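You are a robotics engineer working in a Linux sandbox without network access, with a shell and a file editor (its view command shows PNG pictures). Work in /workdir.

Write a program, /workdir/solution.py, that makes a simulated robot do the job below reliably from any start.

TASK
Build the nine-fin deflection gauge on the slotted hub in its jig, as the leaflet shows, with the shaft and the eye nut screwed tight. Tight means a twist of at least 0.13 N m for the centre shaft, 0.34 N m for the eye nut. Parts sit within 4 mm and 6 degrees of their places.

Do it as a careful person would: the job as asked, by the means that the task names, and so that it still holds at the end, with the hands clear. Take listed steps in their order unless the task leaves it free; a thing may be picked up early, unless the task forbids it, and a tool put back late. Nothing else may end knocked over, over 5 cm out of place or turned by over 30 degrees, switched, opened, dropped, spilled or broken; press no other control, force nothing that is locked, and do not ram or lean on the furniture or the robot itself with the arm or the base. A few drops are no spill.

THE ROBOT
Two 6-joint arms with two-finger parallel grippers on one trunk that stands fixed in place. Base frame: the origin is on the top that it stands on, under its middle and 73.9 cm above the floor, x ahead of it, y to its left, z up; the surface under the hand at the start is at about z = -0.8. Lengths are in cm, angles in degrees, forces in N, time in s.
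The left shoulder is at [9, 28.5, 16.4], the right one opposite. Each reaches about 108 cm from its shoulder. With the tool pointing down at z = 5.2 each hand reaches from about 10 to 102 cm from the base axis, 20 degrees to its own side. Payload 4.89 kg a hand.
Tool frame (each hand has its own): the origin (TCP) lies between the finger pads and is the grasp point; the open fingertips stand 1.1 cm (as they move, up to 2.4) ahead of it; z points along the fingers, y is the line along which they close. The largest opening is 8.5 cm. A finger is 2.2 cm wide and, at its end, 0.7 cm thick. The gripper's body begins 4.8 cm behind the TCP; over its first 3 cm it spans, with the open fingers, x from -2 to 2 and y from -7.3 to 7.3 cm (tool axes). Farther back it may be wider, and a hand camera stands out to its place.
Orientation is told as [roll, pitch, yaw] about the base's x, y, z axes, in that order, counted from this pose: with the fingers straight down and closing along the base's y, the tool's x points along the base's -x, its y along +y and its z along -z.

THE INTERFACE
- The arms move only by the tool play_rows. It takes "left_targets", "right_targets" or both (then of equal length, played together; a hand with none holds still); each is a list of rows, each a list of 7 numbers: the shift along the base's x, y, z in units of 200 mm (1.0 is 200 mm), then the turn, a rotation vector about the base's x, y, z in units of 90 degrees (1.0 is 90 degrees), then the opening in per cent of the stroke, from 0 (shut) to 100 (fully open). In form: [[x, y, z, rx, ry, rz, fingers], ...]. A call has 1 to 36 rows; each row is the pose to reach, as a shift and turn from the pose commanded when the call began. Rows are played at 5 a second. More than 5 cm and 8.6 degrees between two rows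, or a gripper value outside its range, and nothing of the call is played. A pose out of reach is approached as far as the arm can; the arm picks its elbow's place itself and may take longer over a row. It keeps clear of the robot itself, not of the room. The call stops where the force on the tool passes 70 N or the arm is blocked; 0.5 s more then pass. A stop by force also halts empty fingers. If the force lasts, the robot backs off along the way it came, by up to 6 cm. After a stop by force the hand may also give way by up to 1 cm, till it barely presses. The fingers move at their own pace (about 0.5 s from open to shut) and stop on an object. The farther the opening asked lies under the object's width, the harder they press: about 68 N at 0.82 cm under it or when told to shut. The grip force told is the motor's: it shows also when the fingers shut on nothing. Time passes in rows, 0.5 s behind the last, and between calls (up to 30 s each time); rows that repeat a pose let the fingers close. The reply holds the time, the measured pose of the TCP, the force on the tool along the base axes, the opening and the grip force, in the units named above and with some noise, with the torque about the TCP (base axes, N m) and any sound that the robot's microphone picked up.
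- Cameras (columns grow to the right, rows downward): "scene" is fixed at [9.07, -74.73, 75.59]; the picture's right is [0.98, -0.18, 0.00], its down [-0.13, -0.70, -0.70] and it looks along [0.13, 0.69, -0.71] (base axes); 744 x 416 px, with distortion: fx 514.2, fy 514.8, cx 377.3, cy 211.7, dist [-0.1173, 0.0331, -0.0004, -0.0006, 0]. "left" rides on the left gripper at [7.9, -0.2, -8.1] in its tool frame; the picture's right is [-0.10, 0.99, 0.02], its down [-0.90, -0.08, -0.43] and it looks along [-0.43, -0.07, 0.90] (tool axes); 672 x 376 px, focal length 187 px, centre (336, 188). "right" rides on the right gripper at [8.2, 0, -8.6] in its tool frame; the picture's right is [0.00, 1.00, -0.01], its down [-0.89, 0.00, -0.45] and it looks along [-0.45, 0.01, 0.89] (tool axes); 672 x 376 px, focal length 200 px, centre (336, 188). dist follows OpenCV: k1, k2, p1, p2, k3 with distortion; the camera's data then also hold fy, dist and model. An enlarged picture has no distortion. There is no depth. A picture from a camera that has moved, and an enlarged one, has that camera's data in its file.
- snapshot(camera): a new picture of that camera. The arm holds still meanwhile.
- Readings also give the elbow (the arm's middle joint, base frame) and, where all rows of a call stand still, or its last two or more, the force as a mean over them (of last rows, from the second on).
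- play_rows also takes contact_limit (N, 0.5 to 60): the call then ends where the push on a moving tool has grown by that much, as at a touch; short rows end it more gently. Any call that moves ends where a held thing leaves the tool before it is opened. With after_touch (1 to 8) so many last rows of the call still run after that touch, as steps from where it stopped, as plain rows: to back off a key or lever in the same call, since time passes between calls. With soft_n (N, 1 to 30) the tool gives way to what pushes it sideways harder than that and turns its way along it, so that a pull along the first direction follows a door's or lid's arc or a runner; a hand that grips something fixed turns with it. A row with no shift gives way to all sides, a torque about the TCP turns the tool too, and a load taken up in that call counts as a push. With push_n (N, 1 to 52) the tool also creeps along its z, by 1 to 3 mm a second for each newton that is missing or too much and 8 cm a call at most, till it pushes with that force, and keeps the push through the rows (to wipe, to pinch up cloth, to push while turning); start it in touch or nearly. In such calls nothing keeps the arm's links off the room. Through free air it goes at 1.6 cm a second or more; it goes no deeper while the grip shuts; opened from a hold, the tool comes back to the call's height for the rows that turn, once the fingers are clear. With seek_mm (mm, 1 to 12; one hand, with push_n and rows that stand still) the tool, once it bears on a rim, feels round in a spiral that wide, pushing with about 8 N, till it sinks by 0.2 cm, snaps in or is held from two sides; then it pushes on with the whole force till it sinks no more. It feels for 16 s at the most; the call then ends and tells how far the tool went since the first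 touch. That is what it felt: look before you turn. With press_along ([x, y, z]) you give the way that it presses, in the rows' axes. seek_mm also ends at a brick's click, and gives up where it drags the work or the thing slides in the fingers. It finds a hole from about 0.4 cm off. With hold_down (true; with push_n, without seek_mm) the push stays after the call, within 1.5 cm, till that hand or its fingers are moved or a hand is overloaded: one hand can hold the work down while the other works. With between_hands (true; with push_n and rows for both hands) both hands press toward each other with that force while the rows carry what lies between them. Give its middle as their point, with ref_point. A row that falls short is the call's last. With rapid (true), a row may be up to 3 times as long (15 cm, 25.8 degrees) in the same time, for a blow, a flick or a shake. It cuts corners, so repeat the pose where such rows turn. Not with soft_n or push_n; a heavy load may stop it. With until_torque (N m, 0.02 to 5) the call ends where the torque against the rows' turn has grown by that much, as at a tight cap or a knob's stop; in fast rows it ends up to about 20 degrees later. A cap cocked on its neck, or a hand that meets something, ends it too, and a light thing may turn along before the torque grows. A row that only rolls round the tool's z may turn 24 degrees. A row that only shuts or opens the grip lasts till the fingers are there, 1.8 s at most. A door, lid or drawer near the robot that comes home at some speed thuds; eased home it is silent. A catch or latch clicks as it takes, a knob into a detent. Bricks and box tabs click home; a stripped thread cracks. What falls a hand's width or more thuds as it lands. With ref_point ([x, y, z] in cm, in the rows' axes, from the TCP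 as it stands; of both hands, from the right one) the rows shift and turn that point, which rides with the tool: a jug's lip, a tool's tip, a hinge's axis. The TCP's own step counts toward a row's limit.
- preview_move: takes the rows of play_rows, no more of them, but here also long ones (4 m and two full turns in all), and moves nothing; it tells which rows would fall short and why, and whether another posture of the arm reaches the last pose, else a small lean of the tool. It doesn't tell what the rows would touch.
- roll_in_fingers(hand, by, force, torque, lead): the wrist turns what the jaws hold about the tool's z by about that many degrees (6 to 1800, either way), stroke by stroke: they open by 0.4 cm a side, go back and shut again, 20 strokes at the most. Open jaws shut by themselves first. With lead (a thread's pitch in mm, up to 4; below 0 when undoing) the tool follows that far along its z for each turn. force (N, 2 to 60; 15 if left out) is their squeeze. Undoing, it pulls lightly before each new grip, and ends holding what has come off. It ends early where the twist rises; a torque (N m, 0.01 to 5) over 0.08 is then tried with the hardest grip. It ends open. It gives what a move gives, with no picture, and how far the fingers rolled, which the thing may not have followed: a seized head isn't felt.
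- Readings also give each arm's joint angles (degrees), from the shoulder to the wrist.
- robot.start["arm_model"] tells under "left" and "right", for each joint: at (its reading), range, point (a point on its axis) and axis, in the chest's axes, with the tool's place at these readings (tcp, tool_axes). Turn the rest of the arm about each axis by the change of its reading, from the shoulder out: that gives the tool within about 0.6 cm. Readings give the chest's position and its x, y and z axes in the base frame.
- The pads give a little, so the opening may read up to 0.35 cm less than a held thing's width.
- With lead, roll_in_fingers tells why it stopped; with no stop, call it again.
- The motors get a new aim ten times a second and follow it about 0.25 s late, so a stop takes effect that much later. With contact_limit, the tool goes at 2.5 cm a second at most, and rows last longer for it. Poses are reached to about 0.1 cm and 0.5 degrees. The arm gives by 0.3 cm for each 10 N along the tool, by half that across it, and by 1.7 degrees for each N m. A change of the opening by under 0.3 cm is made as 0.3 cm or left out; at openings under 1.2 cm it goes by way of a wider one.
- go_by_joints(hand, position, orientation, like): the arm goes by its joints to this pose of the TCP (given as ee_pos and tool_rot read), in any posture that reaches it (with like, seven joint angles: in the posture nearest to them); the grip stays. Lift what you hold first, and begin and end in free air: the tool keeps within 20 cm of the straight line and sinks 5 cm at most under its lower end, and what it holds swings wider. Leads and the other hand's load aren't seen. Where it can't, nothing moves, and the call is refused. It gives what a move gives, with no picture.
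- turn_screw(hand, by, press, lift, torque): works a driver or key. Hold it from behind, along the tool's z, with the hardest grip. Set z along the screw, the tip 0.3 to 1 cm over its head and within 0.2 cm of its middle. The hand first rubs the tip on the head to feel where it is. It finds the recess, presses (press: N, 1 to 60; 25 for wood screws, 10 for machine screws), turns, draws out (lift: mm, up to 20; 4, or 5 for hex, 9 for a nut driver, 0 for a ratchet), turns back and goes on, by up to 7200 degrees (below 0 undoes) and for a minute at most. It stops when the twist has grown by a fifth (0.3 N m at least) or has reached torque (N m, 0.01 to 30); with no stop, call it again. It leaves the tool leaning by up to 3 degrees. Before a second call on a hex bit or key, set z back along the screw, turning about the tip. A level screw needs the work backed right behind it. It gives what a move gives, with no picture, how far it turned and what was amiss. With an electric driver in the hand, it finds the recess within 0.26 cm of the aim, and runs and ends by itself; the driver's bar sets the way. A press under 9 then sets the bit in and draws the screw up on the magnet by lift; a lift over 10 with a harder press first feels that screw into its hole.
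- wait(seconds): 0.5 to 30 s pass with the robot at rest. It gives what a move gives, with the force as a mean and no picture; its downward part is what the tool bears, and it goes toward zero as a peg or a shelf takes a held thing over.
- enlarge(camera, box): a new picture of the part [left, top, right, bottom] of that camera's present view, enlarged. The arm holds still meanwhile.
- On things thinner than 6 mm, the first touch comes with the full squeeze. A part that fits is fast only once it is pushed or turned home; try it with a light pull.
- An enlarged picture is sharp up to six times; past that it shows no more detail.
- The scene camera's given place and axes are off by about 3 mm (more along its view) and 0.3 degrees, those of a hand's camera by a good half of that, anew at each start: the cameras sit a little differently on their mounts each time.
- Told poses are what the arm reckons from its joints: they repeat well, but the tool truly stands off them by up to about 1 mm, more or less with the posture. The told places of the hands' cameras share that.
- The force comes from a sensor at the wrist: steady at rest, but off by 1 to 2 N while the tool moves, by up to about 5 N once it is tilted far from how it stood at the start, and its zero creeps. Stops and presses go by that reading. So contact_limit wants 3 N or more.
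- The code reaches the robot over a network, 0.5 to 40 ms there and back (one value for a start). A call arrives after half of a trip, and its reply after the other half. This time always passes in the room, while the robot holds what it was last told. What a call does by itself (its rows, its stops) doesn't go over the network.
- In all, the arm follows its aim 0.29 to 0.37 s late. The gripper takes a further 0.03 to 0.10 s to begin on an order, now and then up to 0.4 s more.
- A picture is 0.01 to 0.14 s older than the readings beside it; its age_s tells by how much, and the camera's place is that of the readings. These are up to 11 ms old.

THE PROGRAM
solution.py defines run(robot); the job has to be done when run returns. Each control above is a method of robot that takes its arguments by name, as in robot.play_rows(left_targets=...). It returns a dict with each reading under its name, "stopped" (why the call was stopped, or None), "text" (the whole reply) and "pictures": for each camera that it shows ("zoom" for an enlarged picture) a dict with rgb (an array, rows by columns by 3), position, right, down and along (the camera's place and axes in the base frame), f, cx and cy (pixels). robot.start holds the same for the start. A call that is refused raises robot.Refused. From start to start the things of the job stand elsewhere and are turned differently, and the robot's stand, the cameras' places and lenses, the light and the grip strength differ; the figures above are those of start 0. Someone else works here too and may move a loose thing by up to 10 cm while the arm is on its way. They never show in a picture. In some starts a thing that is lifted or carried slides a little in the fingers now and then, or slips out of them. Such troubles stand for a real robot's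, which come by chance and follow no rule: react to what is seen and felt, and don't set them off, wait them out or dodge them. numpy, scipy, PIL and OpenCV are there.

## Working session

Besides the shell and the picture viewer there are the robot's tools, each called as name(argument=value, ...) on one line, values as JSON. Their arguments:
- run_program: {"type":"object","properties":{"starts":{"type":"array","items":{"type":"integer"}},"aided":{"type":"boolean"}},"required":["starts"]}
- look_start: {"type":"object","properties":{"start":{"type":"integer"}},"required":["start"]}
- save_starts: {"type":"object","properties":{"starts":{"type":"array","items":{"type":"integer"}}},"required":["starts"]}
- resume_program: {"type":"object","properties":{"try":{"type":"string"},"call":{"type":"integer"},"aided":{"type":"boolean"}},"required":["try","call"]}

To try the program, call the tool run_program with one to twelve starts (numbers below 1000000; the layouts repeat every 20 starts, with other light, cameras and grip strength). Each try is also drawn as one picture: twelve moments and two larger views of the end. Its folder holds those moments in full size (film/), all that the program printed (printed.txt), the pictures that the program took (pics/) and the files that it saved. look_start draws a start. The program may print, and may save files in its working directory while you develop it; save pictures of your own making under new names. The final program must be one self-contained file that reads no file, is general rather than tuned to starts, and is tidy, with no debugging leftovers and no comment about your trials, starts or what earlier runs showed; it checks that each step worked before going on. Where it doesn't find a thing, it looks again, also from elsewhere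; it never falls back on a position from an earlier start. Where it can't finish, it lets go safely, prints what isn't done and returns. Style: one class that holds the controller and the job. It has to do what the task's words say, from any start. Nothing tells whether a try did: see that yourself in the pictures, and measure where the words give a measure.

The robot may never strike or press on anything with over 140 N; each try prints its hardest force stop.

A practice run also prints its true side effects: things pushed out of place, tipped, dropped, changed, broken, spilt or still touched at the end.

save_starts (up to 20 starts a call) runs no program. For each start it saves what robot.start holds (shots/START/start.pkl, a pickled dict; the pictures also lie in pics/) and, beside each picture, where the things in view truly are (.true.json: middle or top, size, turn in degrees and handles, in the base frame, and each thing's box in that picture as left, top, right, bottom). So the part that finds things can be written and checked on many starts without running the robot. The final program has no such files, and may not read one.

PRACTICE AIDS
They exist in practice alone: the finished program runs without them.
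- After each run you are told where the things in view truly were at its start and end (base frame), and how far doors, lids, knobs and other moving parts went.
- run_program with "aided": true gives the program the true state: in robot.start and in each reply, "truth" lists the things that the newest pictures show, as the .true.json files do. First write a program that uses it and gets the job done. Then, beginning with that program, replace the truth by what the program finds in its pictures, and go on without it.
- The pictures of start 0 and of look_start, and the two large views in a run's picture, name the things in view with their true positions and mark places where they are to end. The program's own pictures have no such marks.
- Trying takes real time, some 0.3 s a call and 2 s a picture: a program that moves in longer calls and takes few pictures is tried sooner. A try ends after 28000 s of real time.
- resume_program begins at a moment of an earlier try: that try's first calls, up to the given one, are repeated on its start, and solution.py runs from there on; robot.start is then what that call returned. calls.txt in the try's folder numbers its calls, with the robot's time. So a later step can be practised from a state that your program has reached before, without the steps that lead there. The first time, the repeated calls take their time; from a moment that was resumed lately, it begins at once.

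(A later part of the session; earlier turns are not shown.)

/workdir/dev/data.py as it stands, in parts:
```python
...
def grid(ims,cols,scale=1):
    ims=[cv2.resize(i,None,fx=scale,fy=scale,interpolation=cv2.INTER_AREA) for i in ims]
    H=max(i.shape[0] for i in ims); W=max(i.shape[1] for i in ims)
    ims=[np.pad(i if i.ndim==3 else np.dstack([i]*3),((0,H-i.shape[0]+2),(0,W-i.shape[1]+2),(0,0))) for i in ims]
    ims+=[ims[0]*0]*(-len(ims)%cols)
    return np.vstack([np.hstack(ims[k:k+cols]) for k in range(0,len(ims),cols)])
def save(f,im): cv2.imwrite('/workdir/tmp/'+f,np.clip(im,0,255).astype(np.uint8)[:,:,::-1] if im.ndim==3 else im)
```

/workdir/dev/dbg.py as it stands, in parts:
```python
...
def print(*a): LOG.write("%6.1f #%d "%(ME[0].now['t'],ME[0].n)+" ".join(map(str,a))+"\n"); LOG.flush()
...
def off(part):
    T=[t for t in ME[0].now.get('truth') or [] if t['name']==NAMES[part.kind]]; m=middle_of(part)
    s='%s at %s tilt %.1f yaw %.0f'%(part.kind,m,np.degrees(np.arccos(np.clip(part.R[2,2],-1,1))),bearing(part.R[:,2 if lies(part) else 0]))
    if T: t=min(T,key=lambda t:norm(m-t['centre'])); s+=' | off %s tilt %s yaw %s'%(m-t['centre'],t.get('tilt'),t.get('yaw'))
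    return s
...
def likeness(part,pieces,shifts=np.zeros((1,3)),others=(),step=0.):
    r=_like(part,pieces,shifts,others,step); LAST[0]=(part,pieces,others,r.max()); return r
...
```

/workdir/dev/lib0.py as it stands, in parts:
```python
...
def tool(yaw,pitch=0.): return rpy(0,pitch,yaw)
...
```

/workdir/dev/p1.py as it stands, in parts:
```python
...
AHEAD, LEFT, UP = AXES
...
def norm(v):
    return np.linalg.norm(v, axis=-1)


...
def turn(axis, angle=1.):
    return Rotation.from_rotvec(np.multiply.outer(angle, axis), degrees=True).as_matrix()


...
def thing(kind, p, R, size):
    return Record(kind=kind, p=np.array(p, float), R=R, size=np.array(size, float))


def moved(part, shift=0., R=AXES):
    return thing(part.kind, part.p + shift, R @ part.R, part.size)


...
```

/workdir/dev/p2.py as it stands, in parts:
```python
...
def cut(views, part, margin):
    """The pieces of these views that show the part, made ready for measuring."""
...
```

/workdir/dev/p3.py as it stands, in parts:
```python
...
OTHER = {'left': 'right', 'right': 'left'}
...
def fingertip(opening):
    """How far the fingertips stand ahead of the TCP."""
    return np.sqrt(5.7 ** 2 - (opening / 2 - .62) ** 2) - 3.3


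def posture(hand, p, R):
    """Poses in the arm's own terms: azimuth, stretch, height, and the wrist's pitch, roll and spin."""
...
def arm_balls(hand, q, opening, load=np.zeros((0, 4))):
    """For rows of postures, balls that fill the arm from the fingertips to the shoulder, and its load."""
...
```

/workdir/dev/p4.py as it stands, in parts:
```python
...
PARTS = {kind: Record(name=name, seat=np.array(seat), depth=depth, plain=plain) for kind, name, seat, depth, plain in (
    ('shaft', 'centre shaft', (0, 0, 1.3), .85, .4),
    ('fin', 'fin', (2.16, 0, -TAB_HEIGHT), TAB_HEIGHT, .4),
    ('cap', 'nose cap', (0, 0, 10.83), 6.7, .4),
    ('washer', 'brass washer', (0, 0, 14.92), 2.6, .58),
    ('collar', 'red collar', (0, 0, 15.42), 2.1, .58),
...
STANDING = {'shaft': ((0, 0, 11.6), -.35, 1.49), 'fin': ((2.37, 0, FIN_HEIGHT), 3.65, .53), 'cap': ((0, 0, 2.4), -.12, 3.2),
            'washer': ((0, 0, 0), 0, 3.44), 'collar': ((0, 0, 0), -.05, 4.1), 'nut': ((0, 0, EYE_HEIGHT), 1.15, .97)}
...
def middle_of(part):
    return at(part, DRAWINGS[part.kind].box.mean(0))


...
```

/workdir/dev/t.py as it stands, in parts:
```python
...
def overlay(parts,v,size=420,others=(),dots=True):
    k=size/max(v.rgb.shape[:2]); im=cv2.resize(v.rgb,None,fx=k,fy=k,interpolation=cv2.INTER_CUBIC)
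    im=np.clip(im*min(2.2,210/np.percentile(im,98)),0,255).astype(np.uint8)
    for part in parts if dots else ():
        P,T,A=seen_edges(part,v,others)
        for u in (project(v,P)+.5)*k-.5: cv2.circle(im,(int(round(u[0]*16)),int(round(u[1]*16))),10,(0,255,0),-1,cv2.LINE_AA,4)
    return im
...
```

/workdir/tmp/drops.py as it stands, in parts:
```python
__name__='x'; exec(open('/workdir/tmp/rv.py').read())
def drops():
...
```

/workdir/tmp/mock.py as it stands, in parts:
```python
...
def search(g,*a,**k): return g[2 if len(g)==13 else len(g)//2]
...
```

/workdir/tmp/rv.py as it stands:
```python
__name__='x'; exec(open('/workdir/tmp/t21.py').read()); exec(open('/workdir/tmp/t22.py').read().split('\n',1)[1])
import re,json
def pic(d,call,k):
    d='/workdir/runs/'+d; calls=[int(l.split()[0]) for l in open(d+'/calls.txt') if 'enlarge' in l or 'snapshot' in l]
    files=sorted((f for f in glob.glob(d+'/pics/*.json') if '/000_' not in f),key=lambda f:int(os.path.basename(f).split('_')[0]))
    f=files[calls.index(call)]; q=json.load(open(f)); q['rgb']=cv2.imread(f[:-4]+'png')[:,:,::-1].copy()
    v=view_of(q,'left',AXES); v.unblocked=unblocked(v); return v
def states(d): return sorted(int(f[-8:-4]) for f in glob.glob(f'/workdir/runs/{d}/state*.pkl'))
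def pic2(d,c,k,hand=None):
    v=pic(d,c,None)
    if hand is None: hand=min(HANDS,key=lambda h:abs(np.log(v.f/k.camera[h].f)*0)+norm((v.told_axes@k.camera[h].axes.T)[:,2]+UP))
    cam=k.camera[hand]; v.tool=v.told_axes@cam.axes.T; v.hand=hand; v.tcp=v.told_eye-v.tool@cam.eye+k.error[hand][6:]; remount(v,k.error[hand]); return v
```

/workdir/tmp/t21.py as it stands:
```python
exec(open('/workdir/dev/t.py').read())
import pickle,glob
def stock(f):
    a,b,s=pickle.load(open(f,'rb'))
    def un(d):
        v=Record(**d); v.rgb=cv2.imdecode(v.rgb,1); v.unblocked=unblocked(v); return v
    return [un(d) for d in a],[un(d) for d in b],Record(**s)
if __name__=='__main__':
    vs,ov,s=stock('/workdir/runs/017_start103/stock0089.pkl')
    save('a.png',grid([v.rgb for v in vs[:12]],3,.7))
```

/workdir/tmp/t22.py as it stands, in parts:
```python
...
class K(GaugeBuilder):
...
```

```bash
cd /workdir && cat > tmp/t45.py <<'E'
exec(open('/workdir/tmp/rv.py').read())
def slid(part, view, pinch):
    """The held part as the view shows it, if it has clearly slid down and swung about the fingertips."""
    swings = turn(view.tool[:, 1], np.arange(-4, 4.1, .5))
    guesses = [thing(part.kind, pinch + R @ (part.p - pinch), R @ part.R, part.size) for R in swings]
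    pieces = cut([view], part, 3)
    seen = search(guesses, pieces, np.outer(np.arange(-.6, 3.7, .1), -UP), .05)
    return seen, likeness(seen, pieces)[0], likeness(part, pieces, np.outer(np.arange(-.2, .3, .1), UP)).max()
rng=np.random.default_rng(0); ims=[]; R=[]
for f in sorted(glob.glob('/workdir/runs/0*/log.txt')):
    d=f.split('/')[3]
    if d[:3] not in('019','022','024','025') or not os.path.isdir(f[:-7]+'pics'): continue
    k=None
    for l in open(f):
        if ' plan ' in l: hand=l.split()[3]
        if 'meeting' in l: hand=OTHER[hand]
        m=re.search(r'held (\w+) at \[(.*?)\] tilt \S+ yaw (\S+) \| off \[(.*?)\] tilt (\d+)',l)
        if not m: continue
        o=np.array(m[4].split(),float); big=abs(o[2])>.35 or abs(o[:2]).max()>.2
        if not big and rng.random()>(.2 if m[1]=='fin' else .4): continue
        k=k or K(d,states(d)[0]); v=pic2(d,int(re.search(r'#(\d+)',l)[1]),k,hand)
        part=thing(m[1],(0,0,0),turn(UP,float(m[3])),k.size); part=moved(part,np.array(m[2].split(),float)-middle_of(part)); w=STANDING[m[1]][2]*k.size[0]
        b=arm_balls(hand,posture(hand,v.tcp,v.tool)[None],w)[0][0]; v.blind=b[norm(b[:,:3]-v.eye)>b[:,3]+1]
        t0=time.time(); seen,a,b=slid(part,v,v.tcp+v.tool[:,2]*(fingertip(w)-.5)); e=middle_of(seen)-(middle_of(part)-o)
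        R.append((m[1],big,a-b,e[2]))
        if big or abs(e[2])>.3 or a-b>.1: print(d,m[1],'cam %.0f'%(v.tool[:,0]@part.R[:,0]),'true',o,m[5],'err',e.round(2),'tilt %.1f'%np.degrees(np.arccos(min(seen.R[2,2],1))),'like %.2f vs %.2f'%(a,b))
        if o[2]>1.2: ims.append(overlay([seen],v,500))
save('a.png',grid(ims,4)); 
for kind in PARTS: r=np.array([x[2:] for x in R if x[0]==kind and not x[1]]); print(kind,len(r),r.mean(0),r.std(0))
E
OMP_NUM_THREADS=1 python tmp/t45.py
```

```text
019_start103 fin cam 1 true [ 0.04  0.07 -0.58] 0 err [0.12 0.22 0.03] tilt 2.5 like 0.41 vs 0.33
019_start103 fin cam 1 true [-0.01  0.04 -0.46] 0 err [-0.    0.01  0.04] tilt 0.5 like 0.54 vs 0.39
019_start105 shaft cam -1 true [ 0.02 -0.03 -0.03] 0 err [ 0.13 -0.15 -0.13] tilt 2.5 like 0.45 vs 0.34
019_start105 fin cam -1 true [-0.1   0.02 -0.11] 0 err [-0.23  0.11 -1.1 ] tilt 2.5 like 0.07 vs 0.03
019_start105 fin cam -1 true [ 0.    0.06 -0.07] 0 err [-0.11 -0.05 -3.26] tilt 2.5 like 0.05 vs 0.04
019_start113 fin cam 1 true [-0.02  0.18  2.71] 1 err [-0.13 -0.06  2.73] tilt 4.0 like 0.20 vs 0.16
019_start113 nut cam -1 true [ 0.04  0.19 -0.27] 0 err [ 0.04  0.19 -0.47] tilt 2.0 like 0.40 vs 0.41
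019_start114 fin cam 1 true [-0.01  0.06  0.68] 0 err [-0.01  0.06 -0.02] tilt 0.0 like 0.51 vs 0.47
019_start114 fin cam 1 true [ 0.   -0.07  0.47] 0 err [-0.22 -0.1   1.09] tilt 3.5 like 0.47 vs 0.41
019_start114 nut cam -1 true [-0.34  0.21 -0.09] 1 err [-0.34  0.21 -0.8 ] tilt 3.5 like 0.32 vs 0.15
019_start115 shaft cam -0 true [ 0.01 -0.1   0.03] 0 err [ 0.04 -0.01 -0.87] tilt 1.5 like 0.53 vs 0.52
019_start115 fin cam -1 true [ 0.03  0.   -0.2 ] 0 err [ 0.   0.  -3.3] tilt 0.5 like 0.00 vs -0.03
019_start115 fin cam -1 true [ 0.09  0.   -0.21] 0 err [ 0.03 -0.19 -1.09] tilt 3.5 like 0.17 vs 0.17
019_start117 fin cam 1 true [-0.07  0.04  0.05] 0 err [-0.06 -0.32 -1.35] tilt 4.0 like 0.52 vs 0.43
019_start119 shaft cam -1 true [ 0.01 -0.01  0.05] 0 err [0.14 0.14 0.06] tilt 3.0 like 0.47 vs 0.28
019_start119 fin cam 1 true [ 0.06  0.01 -0.15] 1 err [-0.14 -0.1  -0.76] tilt 3.5 like 0.49 vs 0.44
022_start121 shaft cam -1 true [0.02 0.04 0.01] 0 err [ 0.09 -0.04  0.51] tilt 1.5 like 0.43 vs 0.36
022_start121 fin cam 1 true [-0.09  0.    0.66] 0 err [ 0.01 -0.12 -0.13] tilt 2.5 like 0.17 vs 0.14
022_start121 fin cam 1 true [-0.   -0.05  0.66] 0 err [ 0.   -0.05 -0.14] tilt 0.0 like 0.55 vs 0.53
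022_start121 fin cam 1 true [-0.01 -0.02  0.5 ] 0 err [-0.19 -0.06  0.91] tilt 3.0 like 0.40 vs 0.37
022_start123 shaft cam -1 true [-0.03  0.    2.08] 0 err [ 0.15  0.17 -0.31] tilt 3.5 like 0.39 vs 0.34
022_start123 fin cam 1 true [0.07 0.01 1.26] 1 err [0.   0.03 0.16] tilt 1.0 like 0.49 vs 0.45
022_start123 fin cam 1 true [0.02 0.02 0.4 ] 0 err [ 0.02  0.02 -0.  ] tilt 0.0 like 0.56 vs 0.54
022_start123 fin cam 1 true [0.01 0.03 0.56] 0 err [ 0.01  0.03 -0.04] tilt 0.0 like 0.51 vs 0.40
022_start129 shaft cam -1 true [0.   0.01 0.24] 0 err [0.04 0.06 0.44] tilt 1.0 like 0.51 vs 0.46
022_start129 fin cam 1 true [-0.02  0.07  0.33] 0 err [-0.13  0.19 -0.98] tilt 2.5 like 0.49 vs 0.36
022_start129 fin cam 1 true [-0.08  0.04  0.37] 0 err [-0.09  0.29 -1.63] tilt 4.0 like 0.47 vs 0.19
022_start129 fin cam 1 true [ 0.02 -0.01  0.42] 0 err [ 0.21 -0.11 -1.28] tilt 3.5 like 0.65 vs 0.47
022_start129 fin cam -1 true [-0.04  0.06 -0.  ] 0 err [-0.25  0.01 -0.38] tilt 3.5 like 0.02 vs 0.02
022_start130 fin cam 1 true [ 0.07  0.04 -0.  ] 0 err [ 0.07  0.14 -0.7 ] tilt 1.5 like 0.49 vs 0.49
022_start130 fin cam 1 true [ 0.02 -0.   -0.05] 0 err [ 0.17  0.18 -1.45] tilt 3.5 like 0.49 vs 0.37
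022_start130 nut cam -1 true [ 0.   -0.01 -0.03] 0 err [ 0.   -0.02 -0.33] tilt 4.0 like 0.48 vs 0.47
022_start132 shaft cam -1 true [ 0.01 -0.06  0.02] 0 err [ 0.07 -0.04  0.62] tilt 1.0 like 0.50 vs 0.50
022_start132 fin cam 1 true [0.11 0.07 2.26] 0 err [ 0.07 -0.1   1.17] tilt 3.0 like 0.43 vs 0.38
022_start132 fin cam 1 true [-0.02  0.01  1.54] 0 err [-0.05  0.01  0.04] tilt 0.5 like 0.46 vs 0.37
022_start135 fin cam 1 true [0.07 0.04 0.66] 0 err [-0.15 -0.01 -1.05] tilt 4.0 like 0.46 vs 0.45
022_start135 fin cam 1 true [0.02 0.   0.47] 0 err [-0.18  0.1  -1.34] tilt 4.0 like 0.42 vs 0.42
022_start137 fin cam 1 true [ 0.03 -0.01  0.37] 0 err [ 0.15 -0.35  1.  ] tilt 4.0 like 0.30 vs 0.25
022_start137 fin cam 1 true [-0.08 -0.02  0.56] 1 err [ 0.04  0.05 -0.04] tilt 1.5 like 0.46 vs 0.41
022_start137 fin cam 1 true [-0.05  0.03  0.52] 1 err [-0.05 -0.19 -1.18] tilt 2.5 like 0.60 vs 0.50
022_start137 fin cam 1 true [-0.1  -0.04 -0.15] 1 err [ 0.25 -0.1  -2.95] tilt 4.0 like 0.42 vs 0.26
022_start137 nut cam -1 true [-0.06 -0.   -0.28] 2 err [-0.06  0.   -0.38] tilt 1.0 like 0.46 vs 0.44
024_start301 fin cam 1 true [ 0.05 -0.01  0.02] 1 err [-0.19  0.02 -1.08] tilt 4.0 like 0.47 vs 0.43
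024_start301 fin cam 1 true [-0.18 -0.25  3.26] 2 err [-0.09 -0.13  0.16] tilt 2.5 like 0.52 vs 0.31
024_start303 fin cam 1 true [ 0.04 -0.02  0.07] 0 err [ 0.07  0.25 -1.53] tilt 4.0 like 0.45 vs 0.41
024_start303 fin cam 1 true [-0.05  0.06  0.05] 0 err [ 0.15  0.25 -2.35] tilt 4.0 like 0.23 vs 0.16
024_start303 fin cam 1 true [ 0.02 -0.02  0.02] 0 err [ 0.24 -0.18 -1.49] tilt 4.0 like 0.58 vs 0.50
024_start305 fin cam -1 true [-0.12  0.02  0.05] 0 err [-0.31  0.17  0.67] tilt 4.0 like -0.00 vs -0.05
024_start305 fin cam -1 true [-0.12  0.02  0.07] 0 err [-0.17  0.26  0.59] tilt 4.0 like 0.02 vs -0.01
024_start305 fin cam -1 true [0.01 0.03 0.01] 0 err [-0.18 -0.13 -2.17] tilt 4.0 like -0.01 vs 0.04
024_start305 fin cam 1 true [ 0.07 -0.03  0.01] 0 err [-0.05  0.01 -0.49] tilt 2.0 like 0.57 vs 0.57
025_start141 fin cam 1 true [-0.09 -0.02 -0.01] 0 err [ 0.15 -0.06  0.61] tilt 4.0 like 0.21 vs 0.16
025_start142 fin cam 1 true [ 0.09  0.01 -0.05] 0 err [0.19 0.27 0.47] tilt 4.0 like 0.44 vs 0.33
025_start144 fin cam 1 true [ 0.03 -0.04  3.06] 0 err [ 0.03 -0.04  0.06] tilt 0.0 like 0.63 vs 0.41
025_start147 shaft cam -1 true [-0.06 -0.    0.18] 0 err [-0.2  -0.06 -3.32] tilt 2.0 like 0.26 vs 0.21
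025_start152 shaft cam -1 true [-0.03 -0.01  0.04] 0 err [0.03 0.01 0.64] tilt 1.0 like 0.48 vs 0.44
025_start154 fin cam 1 true [ 0.08 -0.02  0.61] 0 err [0.1  0.04 0.01] tilt 1.0 like 0.38 vs 0.38
shaft 11 [ 0.056 -0.187] [0.055 1.073]
fin 38 [ 0.037 -0.637] [0.043 1.04 ]
cap 0 nan nan
washer 7 [ 0.026 -0.032] [0.026 0.108]
collar 3 [0.026 0.042] [0.032 0.096]
nut 3 [ 0.002 -0.392] [0.012 0.058]/workdir/tmp/t45.py:29: RuntimeWarning: Mean of empty slice.
  for kind in PARTS: r=np.array([x[2:] for x in R if x[0]==kind and not x[1]]); print(kind,len(r),r.mean(0),r.std(0))
numpy/_core/_methods.py:144: RuntimeWarning: invalid value encountered in scalar divide
  ret = ret.dtype.type(ret / rcount)
numpy/_core/_methods.py:222: RuntimeWarning: Degrees of freedom <= 0 for slice
  ret = _var(a, axis=axis, dtype=dtype, out=out, ddof=ddof,
numpy/_core/_methods.py:180: RuntimeWarning: invalid value encountered in divide
  arrmean = um.true_divide(arrmean, div, out=arrmean,
numpy/_core/_methods.py:214: RuntimeWarning: invalid value encountered in scalar divide
  ret = ret.dtype.type(ret / rcount)
```

```bash
cd /workdir && wc -l dev/p*.py && cat dev/p4.py
```

```text
  216 dev/p1.py
  295 dev/p2.py
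  203 dev/p3.py
  211 dev/p4.py
  736 dev/p5.py
 1661 total
# ---------------------------------------------------------------- how the parts rest and are held

# name, seat on the hub, depth of the fit, likeness beyond doubt
PARTS = {kind: Record(name=name, seat=np.array(seat), depth=depth, plain=plain) for kind, name, seat, depth, plain in (
    ('shaft', 'centre shaft', (0, 0, 1.3), .85, .4),
    ('fin', 'fin', (2.16, 0, -TAB_HEIGHT), TAB_HEIGHT, .4),
    ('cap', 'nose cap', (0, 0, 10.83), 6.7, .4),
    ('washer', 'brass washer', (0, 0, 14.92), 2.6, .58),
    ('collar', 'red collar', (0, 0, 15.42), 2.1, .58),
    ('nut', 'eye nut', (0, 0, 16.92), .75, .55))}
ORDER = ['shaft'] + 9 * ['fin'] + ['cap', 'washer', 'collar', 'nut']
THREADED = ('shaft', 'nut')

# a point to grip at, how far the fingertips go past it, and how wide the part is there
STANDING = {'shaft': ((0, 0, 11.6), -.35, 1.49), 'fin': ((2.37, 0, FIN_HEIGHT), 3.65, .53), 'cap': ((0, 0, 2.4), -.12, 3.2),
            'washer': ((0, 0, 0), 0, 3.44), 'collar': ((0, 0, 0), -.05, 4.1), 'nut': ((0, 0, EYE_HEIGHT), 1.15, .97)}
LYING = {'shaft': ((0, 0, 5.5), 1.2, 2.55), 'fin': ((FIN_WIDTH / 2, 0, FIN_HEIGHT / 2), 1.2, FIN_WIDTH),
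         'nut': ((0, 0, EYE_HEIGHT), 1.2, 4.57)}


def middle_of(part):
    return at(part, DRAWINGS[part.kind].box.mean(0))


def radius_of(part):
    return norm(np.ptp(DRAWINGS[part.kind].box, axis=0) * part.size) / 2


def top_of(part):
    return at(part, DRAWINGS[part.kind].box)[:, 2].max()


def lies(part):
    return part.kind in LYING and part.R[2, 2] < .8


def flat(part):
    return np.ptp(at(part, DRAWINGS[part.kind].box)[:, 2]) < 1.3


def beyond_doubt(part):
    """The likeness above which a sighting of this part is no chance."""
    return PARTS[part.kind].plain + lies(part) * {'fin': .28, 'shaft': .12}.get(part.kind, 0)


def end_for_end(fin):
    return thing('fin', at(fin, FIN_HEIGHT * UP), fin.R * (1, -1, -1), fin.size)


def attitudes(kind, size, bench):
    """Sets of guesses at how the part rests, the likeliest first, each with the heights of its clearest edges."""
    wide, _, tall = size

    def standing(foot, edges, step=360):
        z = bench + foot * tall
        return [thing(kind, z * UP, R, size) for R in turn(UP, np.arange(0., 360, step))], z + np.array(edges) * tall

    def lying(height, rise, edge, step):
        axes = heading(np.arange(0., 360, step)) + np.tan(np.radians(rise)) * UP
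        return [thing(kind, (bench + height) * UP, frame(z, np.cross(UP, z)), size) for z in axes], [bench + edge]

    if kind == 'fin':
        return [standing(RACK_FLOOR, (FIN_HEIGHT - TAB_HEIGHT, FIN_HEIGHT), 7.5), lying(.27 * wide, 0, .4, 4)]
    if kind == 'shaft':
        return [standing(foot, (11.6, 15.3, SHAFT_HEIGHT)) for foot in (BOARD_HEIGHT, 0)] + [lying(1.28 * wide, 0, 1.2, 4)]
    if kind == 'nut':
        return [lying(1.35 * wide, -11.5, .8, 15), lying(1.25 * wide + BOARD_HEIGHT * tall, -25, 1.1, 15),
                lying(1.37 * wide, 5, 1.5, 15)] + [standing(foot, (1.4, EYE_HEIGHT + EYE_RADIUS), 15) for foot in (0, BOARD_HEIGHT)]
    edges = {'cap': (1.85, 4.1), 'washer': (.4,), 'collar': (.7,)}[kind]
    return [standing(foot, edges) for foot in (0, BOARD_HEIGHT, RACK_HEIGHT, HUB_HEIGHT + 13.15)]


def nearest_pieces(views, part, margin, count=8):
    middle = middle_of(part)
    showing = [view for view in views if shown(view, project(view, middle), -60)]
    return cut(sorted(showing, key=lambda view: norm(view.eye - middle))[:count], part, margin)


def overlaps(part, others):
    core = at(part, STANDING[part.kind][0]) if part.kind == 'fin' else middle_of(part)
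    if part.kind == 'nut':
        core = at(part, EYE_HEIGHT * UP)
    return thing_gaps(np.r_[core, 0], others) < (1 if part.kind == 'fin' and not lies(part) else 0)


def detect(views, kind, count, size, bench, known, phantoms, least):
    """Up to so many parts of this kind that the views show beside the known things.

    least is the share of a likeness beyond doubt that will do, except where a sighting proved false.
    """
    scored = []
    for guesses, heights in attitudes(kind, size, bench):
        for guess in candidates(views, guesses, heights, 6 + 2 * ORDER.count(kind)):
            if not overlaps(guess, known):
                pieces = nearest_pieces(views, guess, .5)
                part = fit(guess, pieces, [.5, .5, .2, 0, 0, 5 * (kind in LYING)], .3)
                scored.append((likeness(part, pieces)[0] / beyond_doubt(part), part))
        found, sure = [], 0
        for score, part in sorted(scored, key=lambda pair: -pair[0]):
            if score > (1.05 if overlaps(part, phantoms) else least) and len(found) < count and not overlaps(part, found):
                found.append(part)
                sure += score > 1
        if sure == count:
            break
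    return found


def stature(views, fins, bench):
    """The parts' size in height, by the fins that stand in their racks."""
    fins = [moved(fin, (bench + RACK_FLOOR * fin.size[2] - fin.p[2]) * UP) for fin in fins]
    return np.median([fit(fin, nearest_pieces(views, fin, .5), [.3, .3, 0, 0, 0, 3, 0, .04]).size[2] for fin in fins])


def find_fixtures(views, hub, bench):
    """The jig's foot, and the parts board if the views show it."""
    guesses = [thing('jig', hub.p * LEVEL + bench * UP, R @ hub.R, hub.size) for R in turn(UP, np.arange(9) * 40.)]
    jig = search(guesses, nearest_pieces(views, guesses[0], 3), lattice(.2, .2), .3, [hub])
    guesses = [thing('board', bench * UP, R, hub.size) for R in turn(UP, np.arange(0., 180, 2))]
    fixtures, best = [jig], .4
    for guess in candidates(views, guesses, [bench + BOARD_HEIGHT * hub.size[2]], 12):
        if all(norm((guess.p - shoulder) * LEVEL) > 12 for shoulder in SHOULDER.values()):
            pieces, along = nearest_pieces(views, guess, 3), np.outer(np.arange(-3, 3, .15), guess.R[:, 0])
            board = fit(search([guess], pieces, along, .15), pieces, [.5, .5, 0, 0, 0, 2])
            if (score := likeness(board, pieces)[0]) > best:
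                fixtures, best = [jig, board], score
    return fixtures


def measure(part, views, others, reach):
    """The part where these close views show it, and its likeness there."""
    pieces = cut(views, part, reach)
    others = [other for other in others if norm(middle_of(other) - middle_of(part)) < 16]
    spin = 5 * (lies(part) or part.kind in ('fin', 'nut'))
    upright = thing(part.kind, part.p, frame(UP, part.R[:, 0]), part.size)
    start = search([part], pieces, lattice(reach, .12), .12, others)
    free = fit(start, pieces, [.5, .5, .3, 4, 4, spin], .35, others)
    score = likeness(free, pieces, others=others)[0]
    if free.R[2, 2] > .99:
        upright = moved(upright, middle_of(free) - middle_of(upright))
        upright = fit(upright, pieces, [.5, .5, .3, 0, 0, spin], .25, others)
        if (plumb := likeness(upright, pieces, others=others)[0]) > score - .04:
            return upright, plumb
    return free, score


def sighted(part, views, axes, slack):
    """A held part as these views show it, given how far it may be off along these axes."""
    pieces = cut(views, part, .4)
    seen = fit(search([part], pieces, lattice(.3, .1) @ axes.T, .1), pieces, slack, .3, axes=axes)
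    return seen if likeness(seen, pieces)[0] > .3 else part


def holding(part, spot, R, back, floor=-99.):
    """The grasp of this spot by a tool that comes from the back, its fingertips staying above the floor."""
    point, depth, width = at(part, spot[0]), spot[1], spot[2] * part.size[0]
    lean = R[:, 0] @ back
    tips = point + np.clip(4 * lean, -.7, .7) * R[:, 0] + (.4 * abs(lean) - depth) * back
    tips = tips + max(floor + 1.1 * abs(R[2, 0]) + (width / 2 + .7) * abs(R[2, 1]) - tips[2], 0) * back
    rise = ((at(part, DRAWINGS[part.kind].box) - tips) @ back).max() + 1.1 * abs(lean) + 2.5
    p = tips - fingertip(width) * R[:, 2]
    return Record(part=part, p=p, R=R, back=back, hover=p + rise * back, width=width, opening=width + 1.7)


def grasps(part, bench):
    """The ways to take the part from where it rests, each with its own awkwardness."""
    if lies(part):
        spot = LYING[part.kind]
        across = unit(np.cross(UP, part.R[:, 2])) if part.kind == 'shaft' else part.R[:, 0]
        across = unit(across * LEVEL) if abs(across[2]) < .1 else across
        back = unit(UP - across * across[2])
        ahead = np.cross(across, back) * -np.sign(np.cross(across, back) @ part.R[:, 2])
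        yaws = {'nut': {0: 0, 15: .2, -15: .2, 30: .7, -30: .7, 180: 2, 152: 2.7, -152: 2.7},
                'shaft': {0: 0, 180: 2}, 'fin': {0: 0, 180: 0}}[part.kind]
    else:
        spot, back, ahead = STANDING[part.kind], part.R[:, 2], part.R[:, 0]
        yaws = {0: 0, 180: .3} if part.kind in ('fin', 'nut') else dict.fromkeys(range(0, 360, 10), 0)
    ways = []
    for yaw, tilt in product(yaws, (0, 10, -10, 20, -20, 30, -30)):
        way = holding(part, spot, turn(back, yaw) @ frame(-back, ahead) @ turn(LEFT, tilt), back, bench)
        way.cost = yaws[yaw] + abs(tilt) / 40 + (tilt / 30) ** 2
        if lies(part) and part.kind != 'fin':
            way.cost += 6 * max(-way.R[:, 2] @ part.R[:, 2], 0)
        ways.append(way)
    return ways


def free_spot(load):
    """Where a second hand takes a part that is held lying: by its top, away from the nearer finger."""
    point, depth, width = STANDING[load.kind]
    return point + .7 * load.R[0, 0] * np.sign(load.R[0, 2]) * AHEAD * (load.kind == 'nut'), depth, width


def in_tool(part, p, R):
    return thing(part.kind, (part.p - p) @ R, R.T @ part.R, part.size)


def carrying(load, goal):
    """The tool's pose that brings its load to the goal."""
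    R = goal.R @ load.R.T
    return goal.p - R @ load.p, R


def load_balls(load, sag):
    """Balls in the tool's axes that fill the load, also where it would be after sliding this far."""
    rows = {'fin': [(x, 0, z, 1) for x in (1, 4.2) for z in (1 + .6 * (x - 1), 5, 7, 9)],
            'shaft': [(0, 0, z, 1.4) for z in range(1, 12, 2)], 'nut': [(0, 0, 1, 1.6), (0, 0, EYE_HEIGHT, 2.3)],
            'cap': [(*(4.3 * heading(a) + 1.2 * UP), 1.4) for a in np.arange(12) * 30.]}.get(load.kind, [(0, 0, 1, 2)])
    balls = np.c_[at(load, np.array(rows)[:, :3]), np.array(rows)[:, 3]]
    return np.r_[balls, balls + (0, 0, sag, 0)]
```

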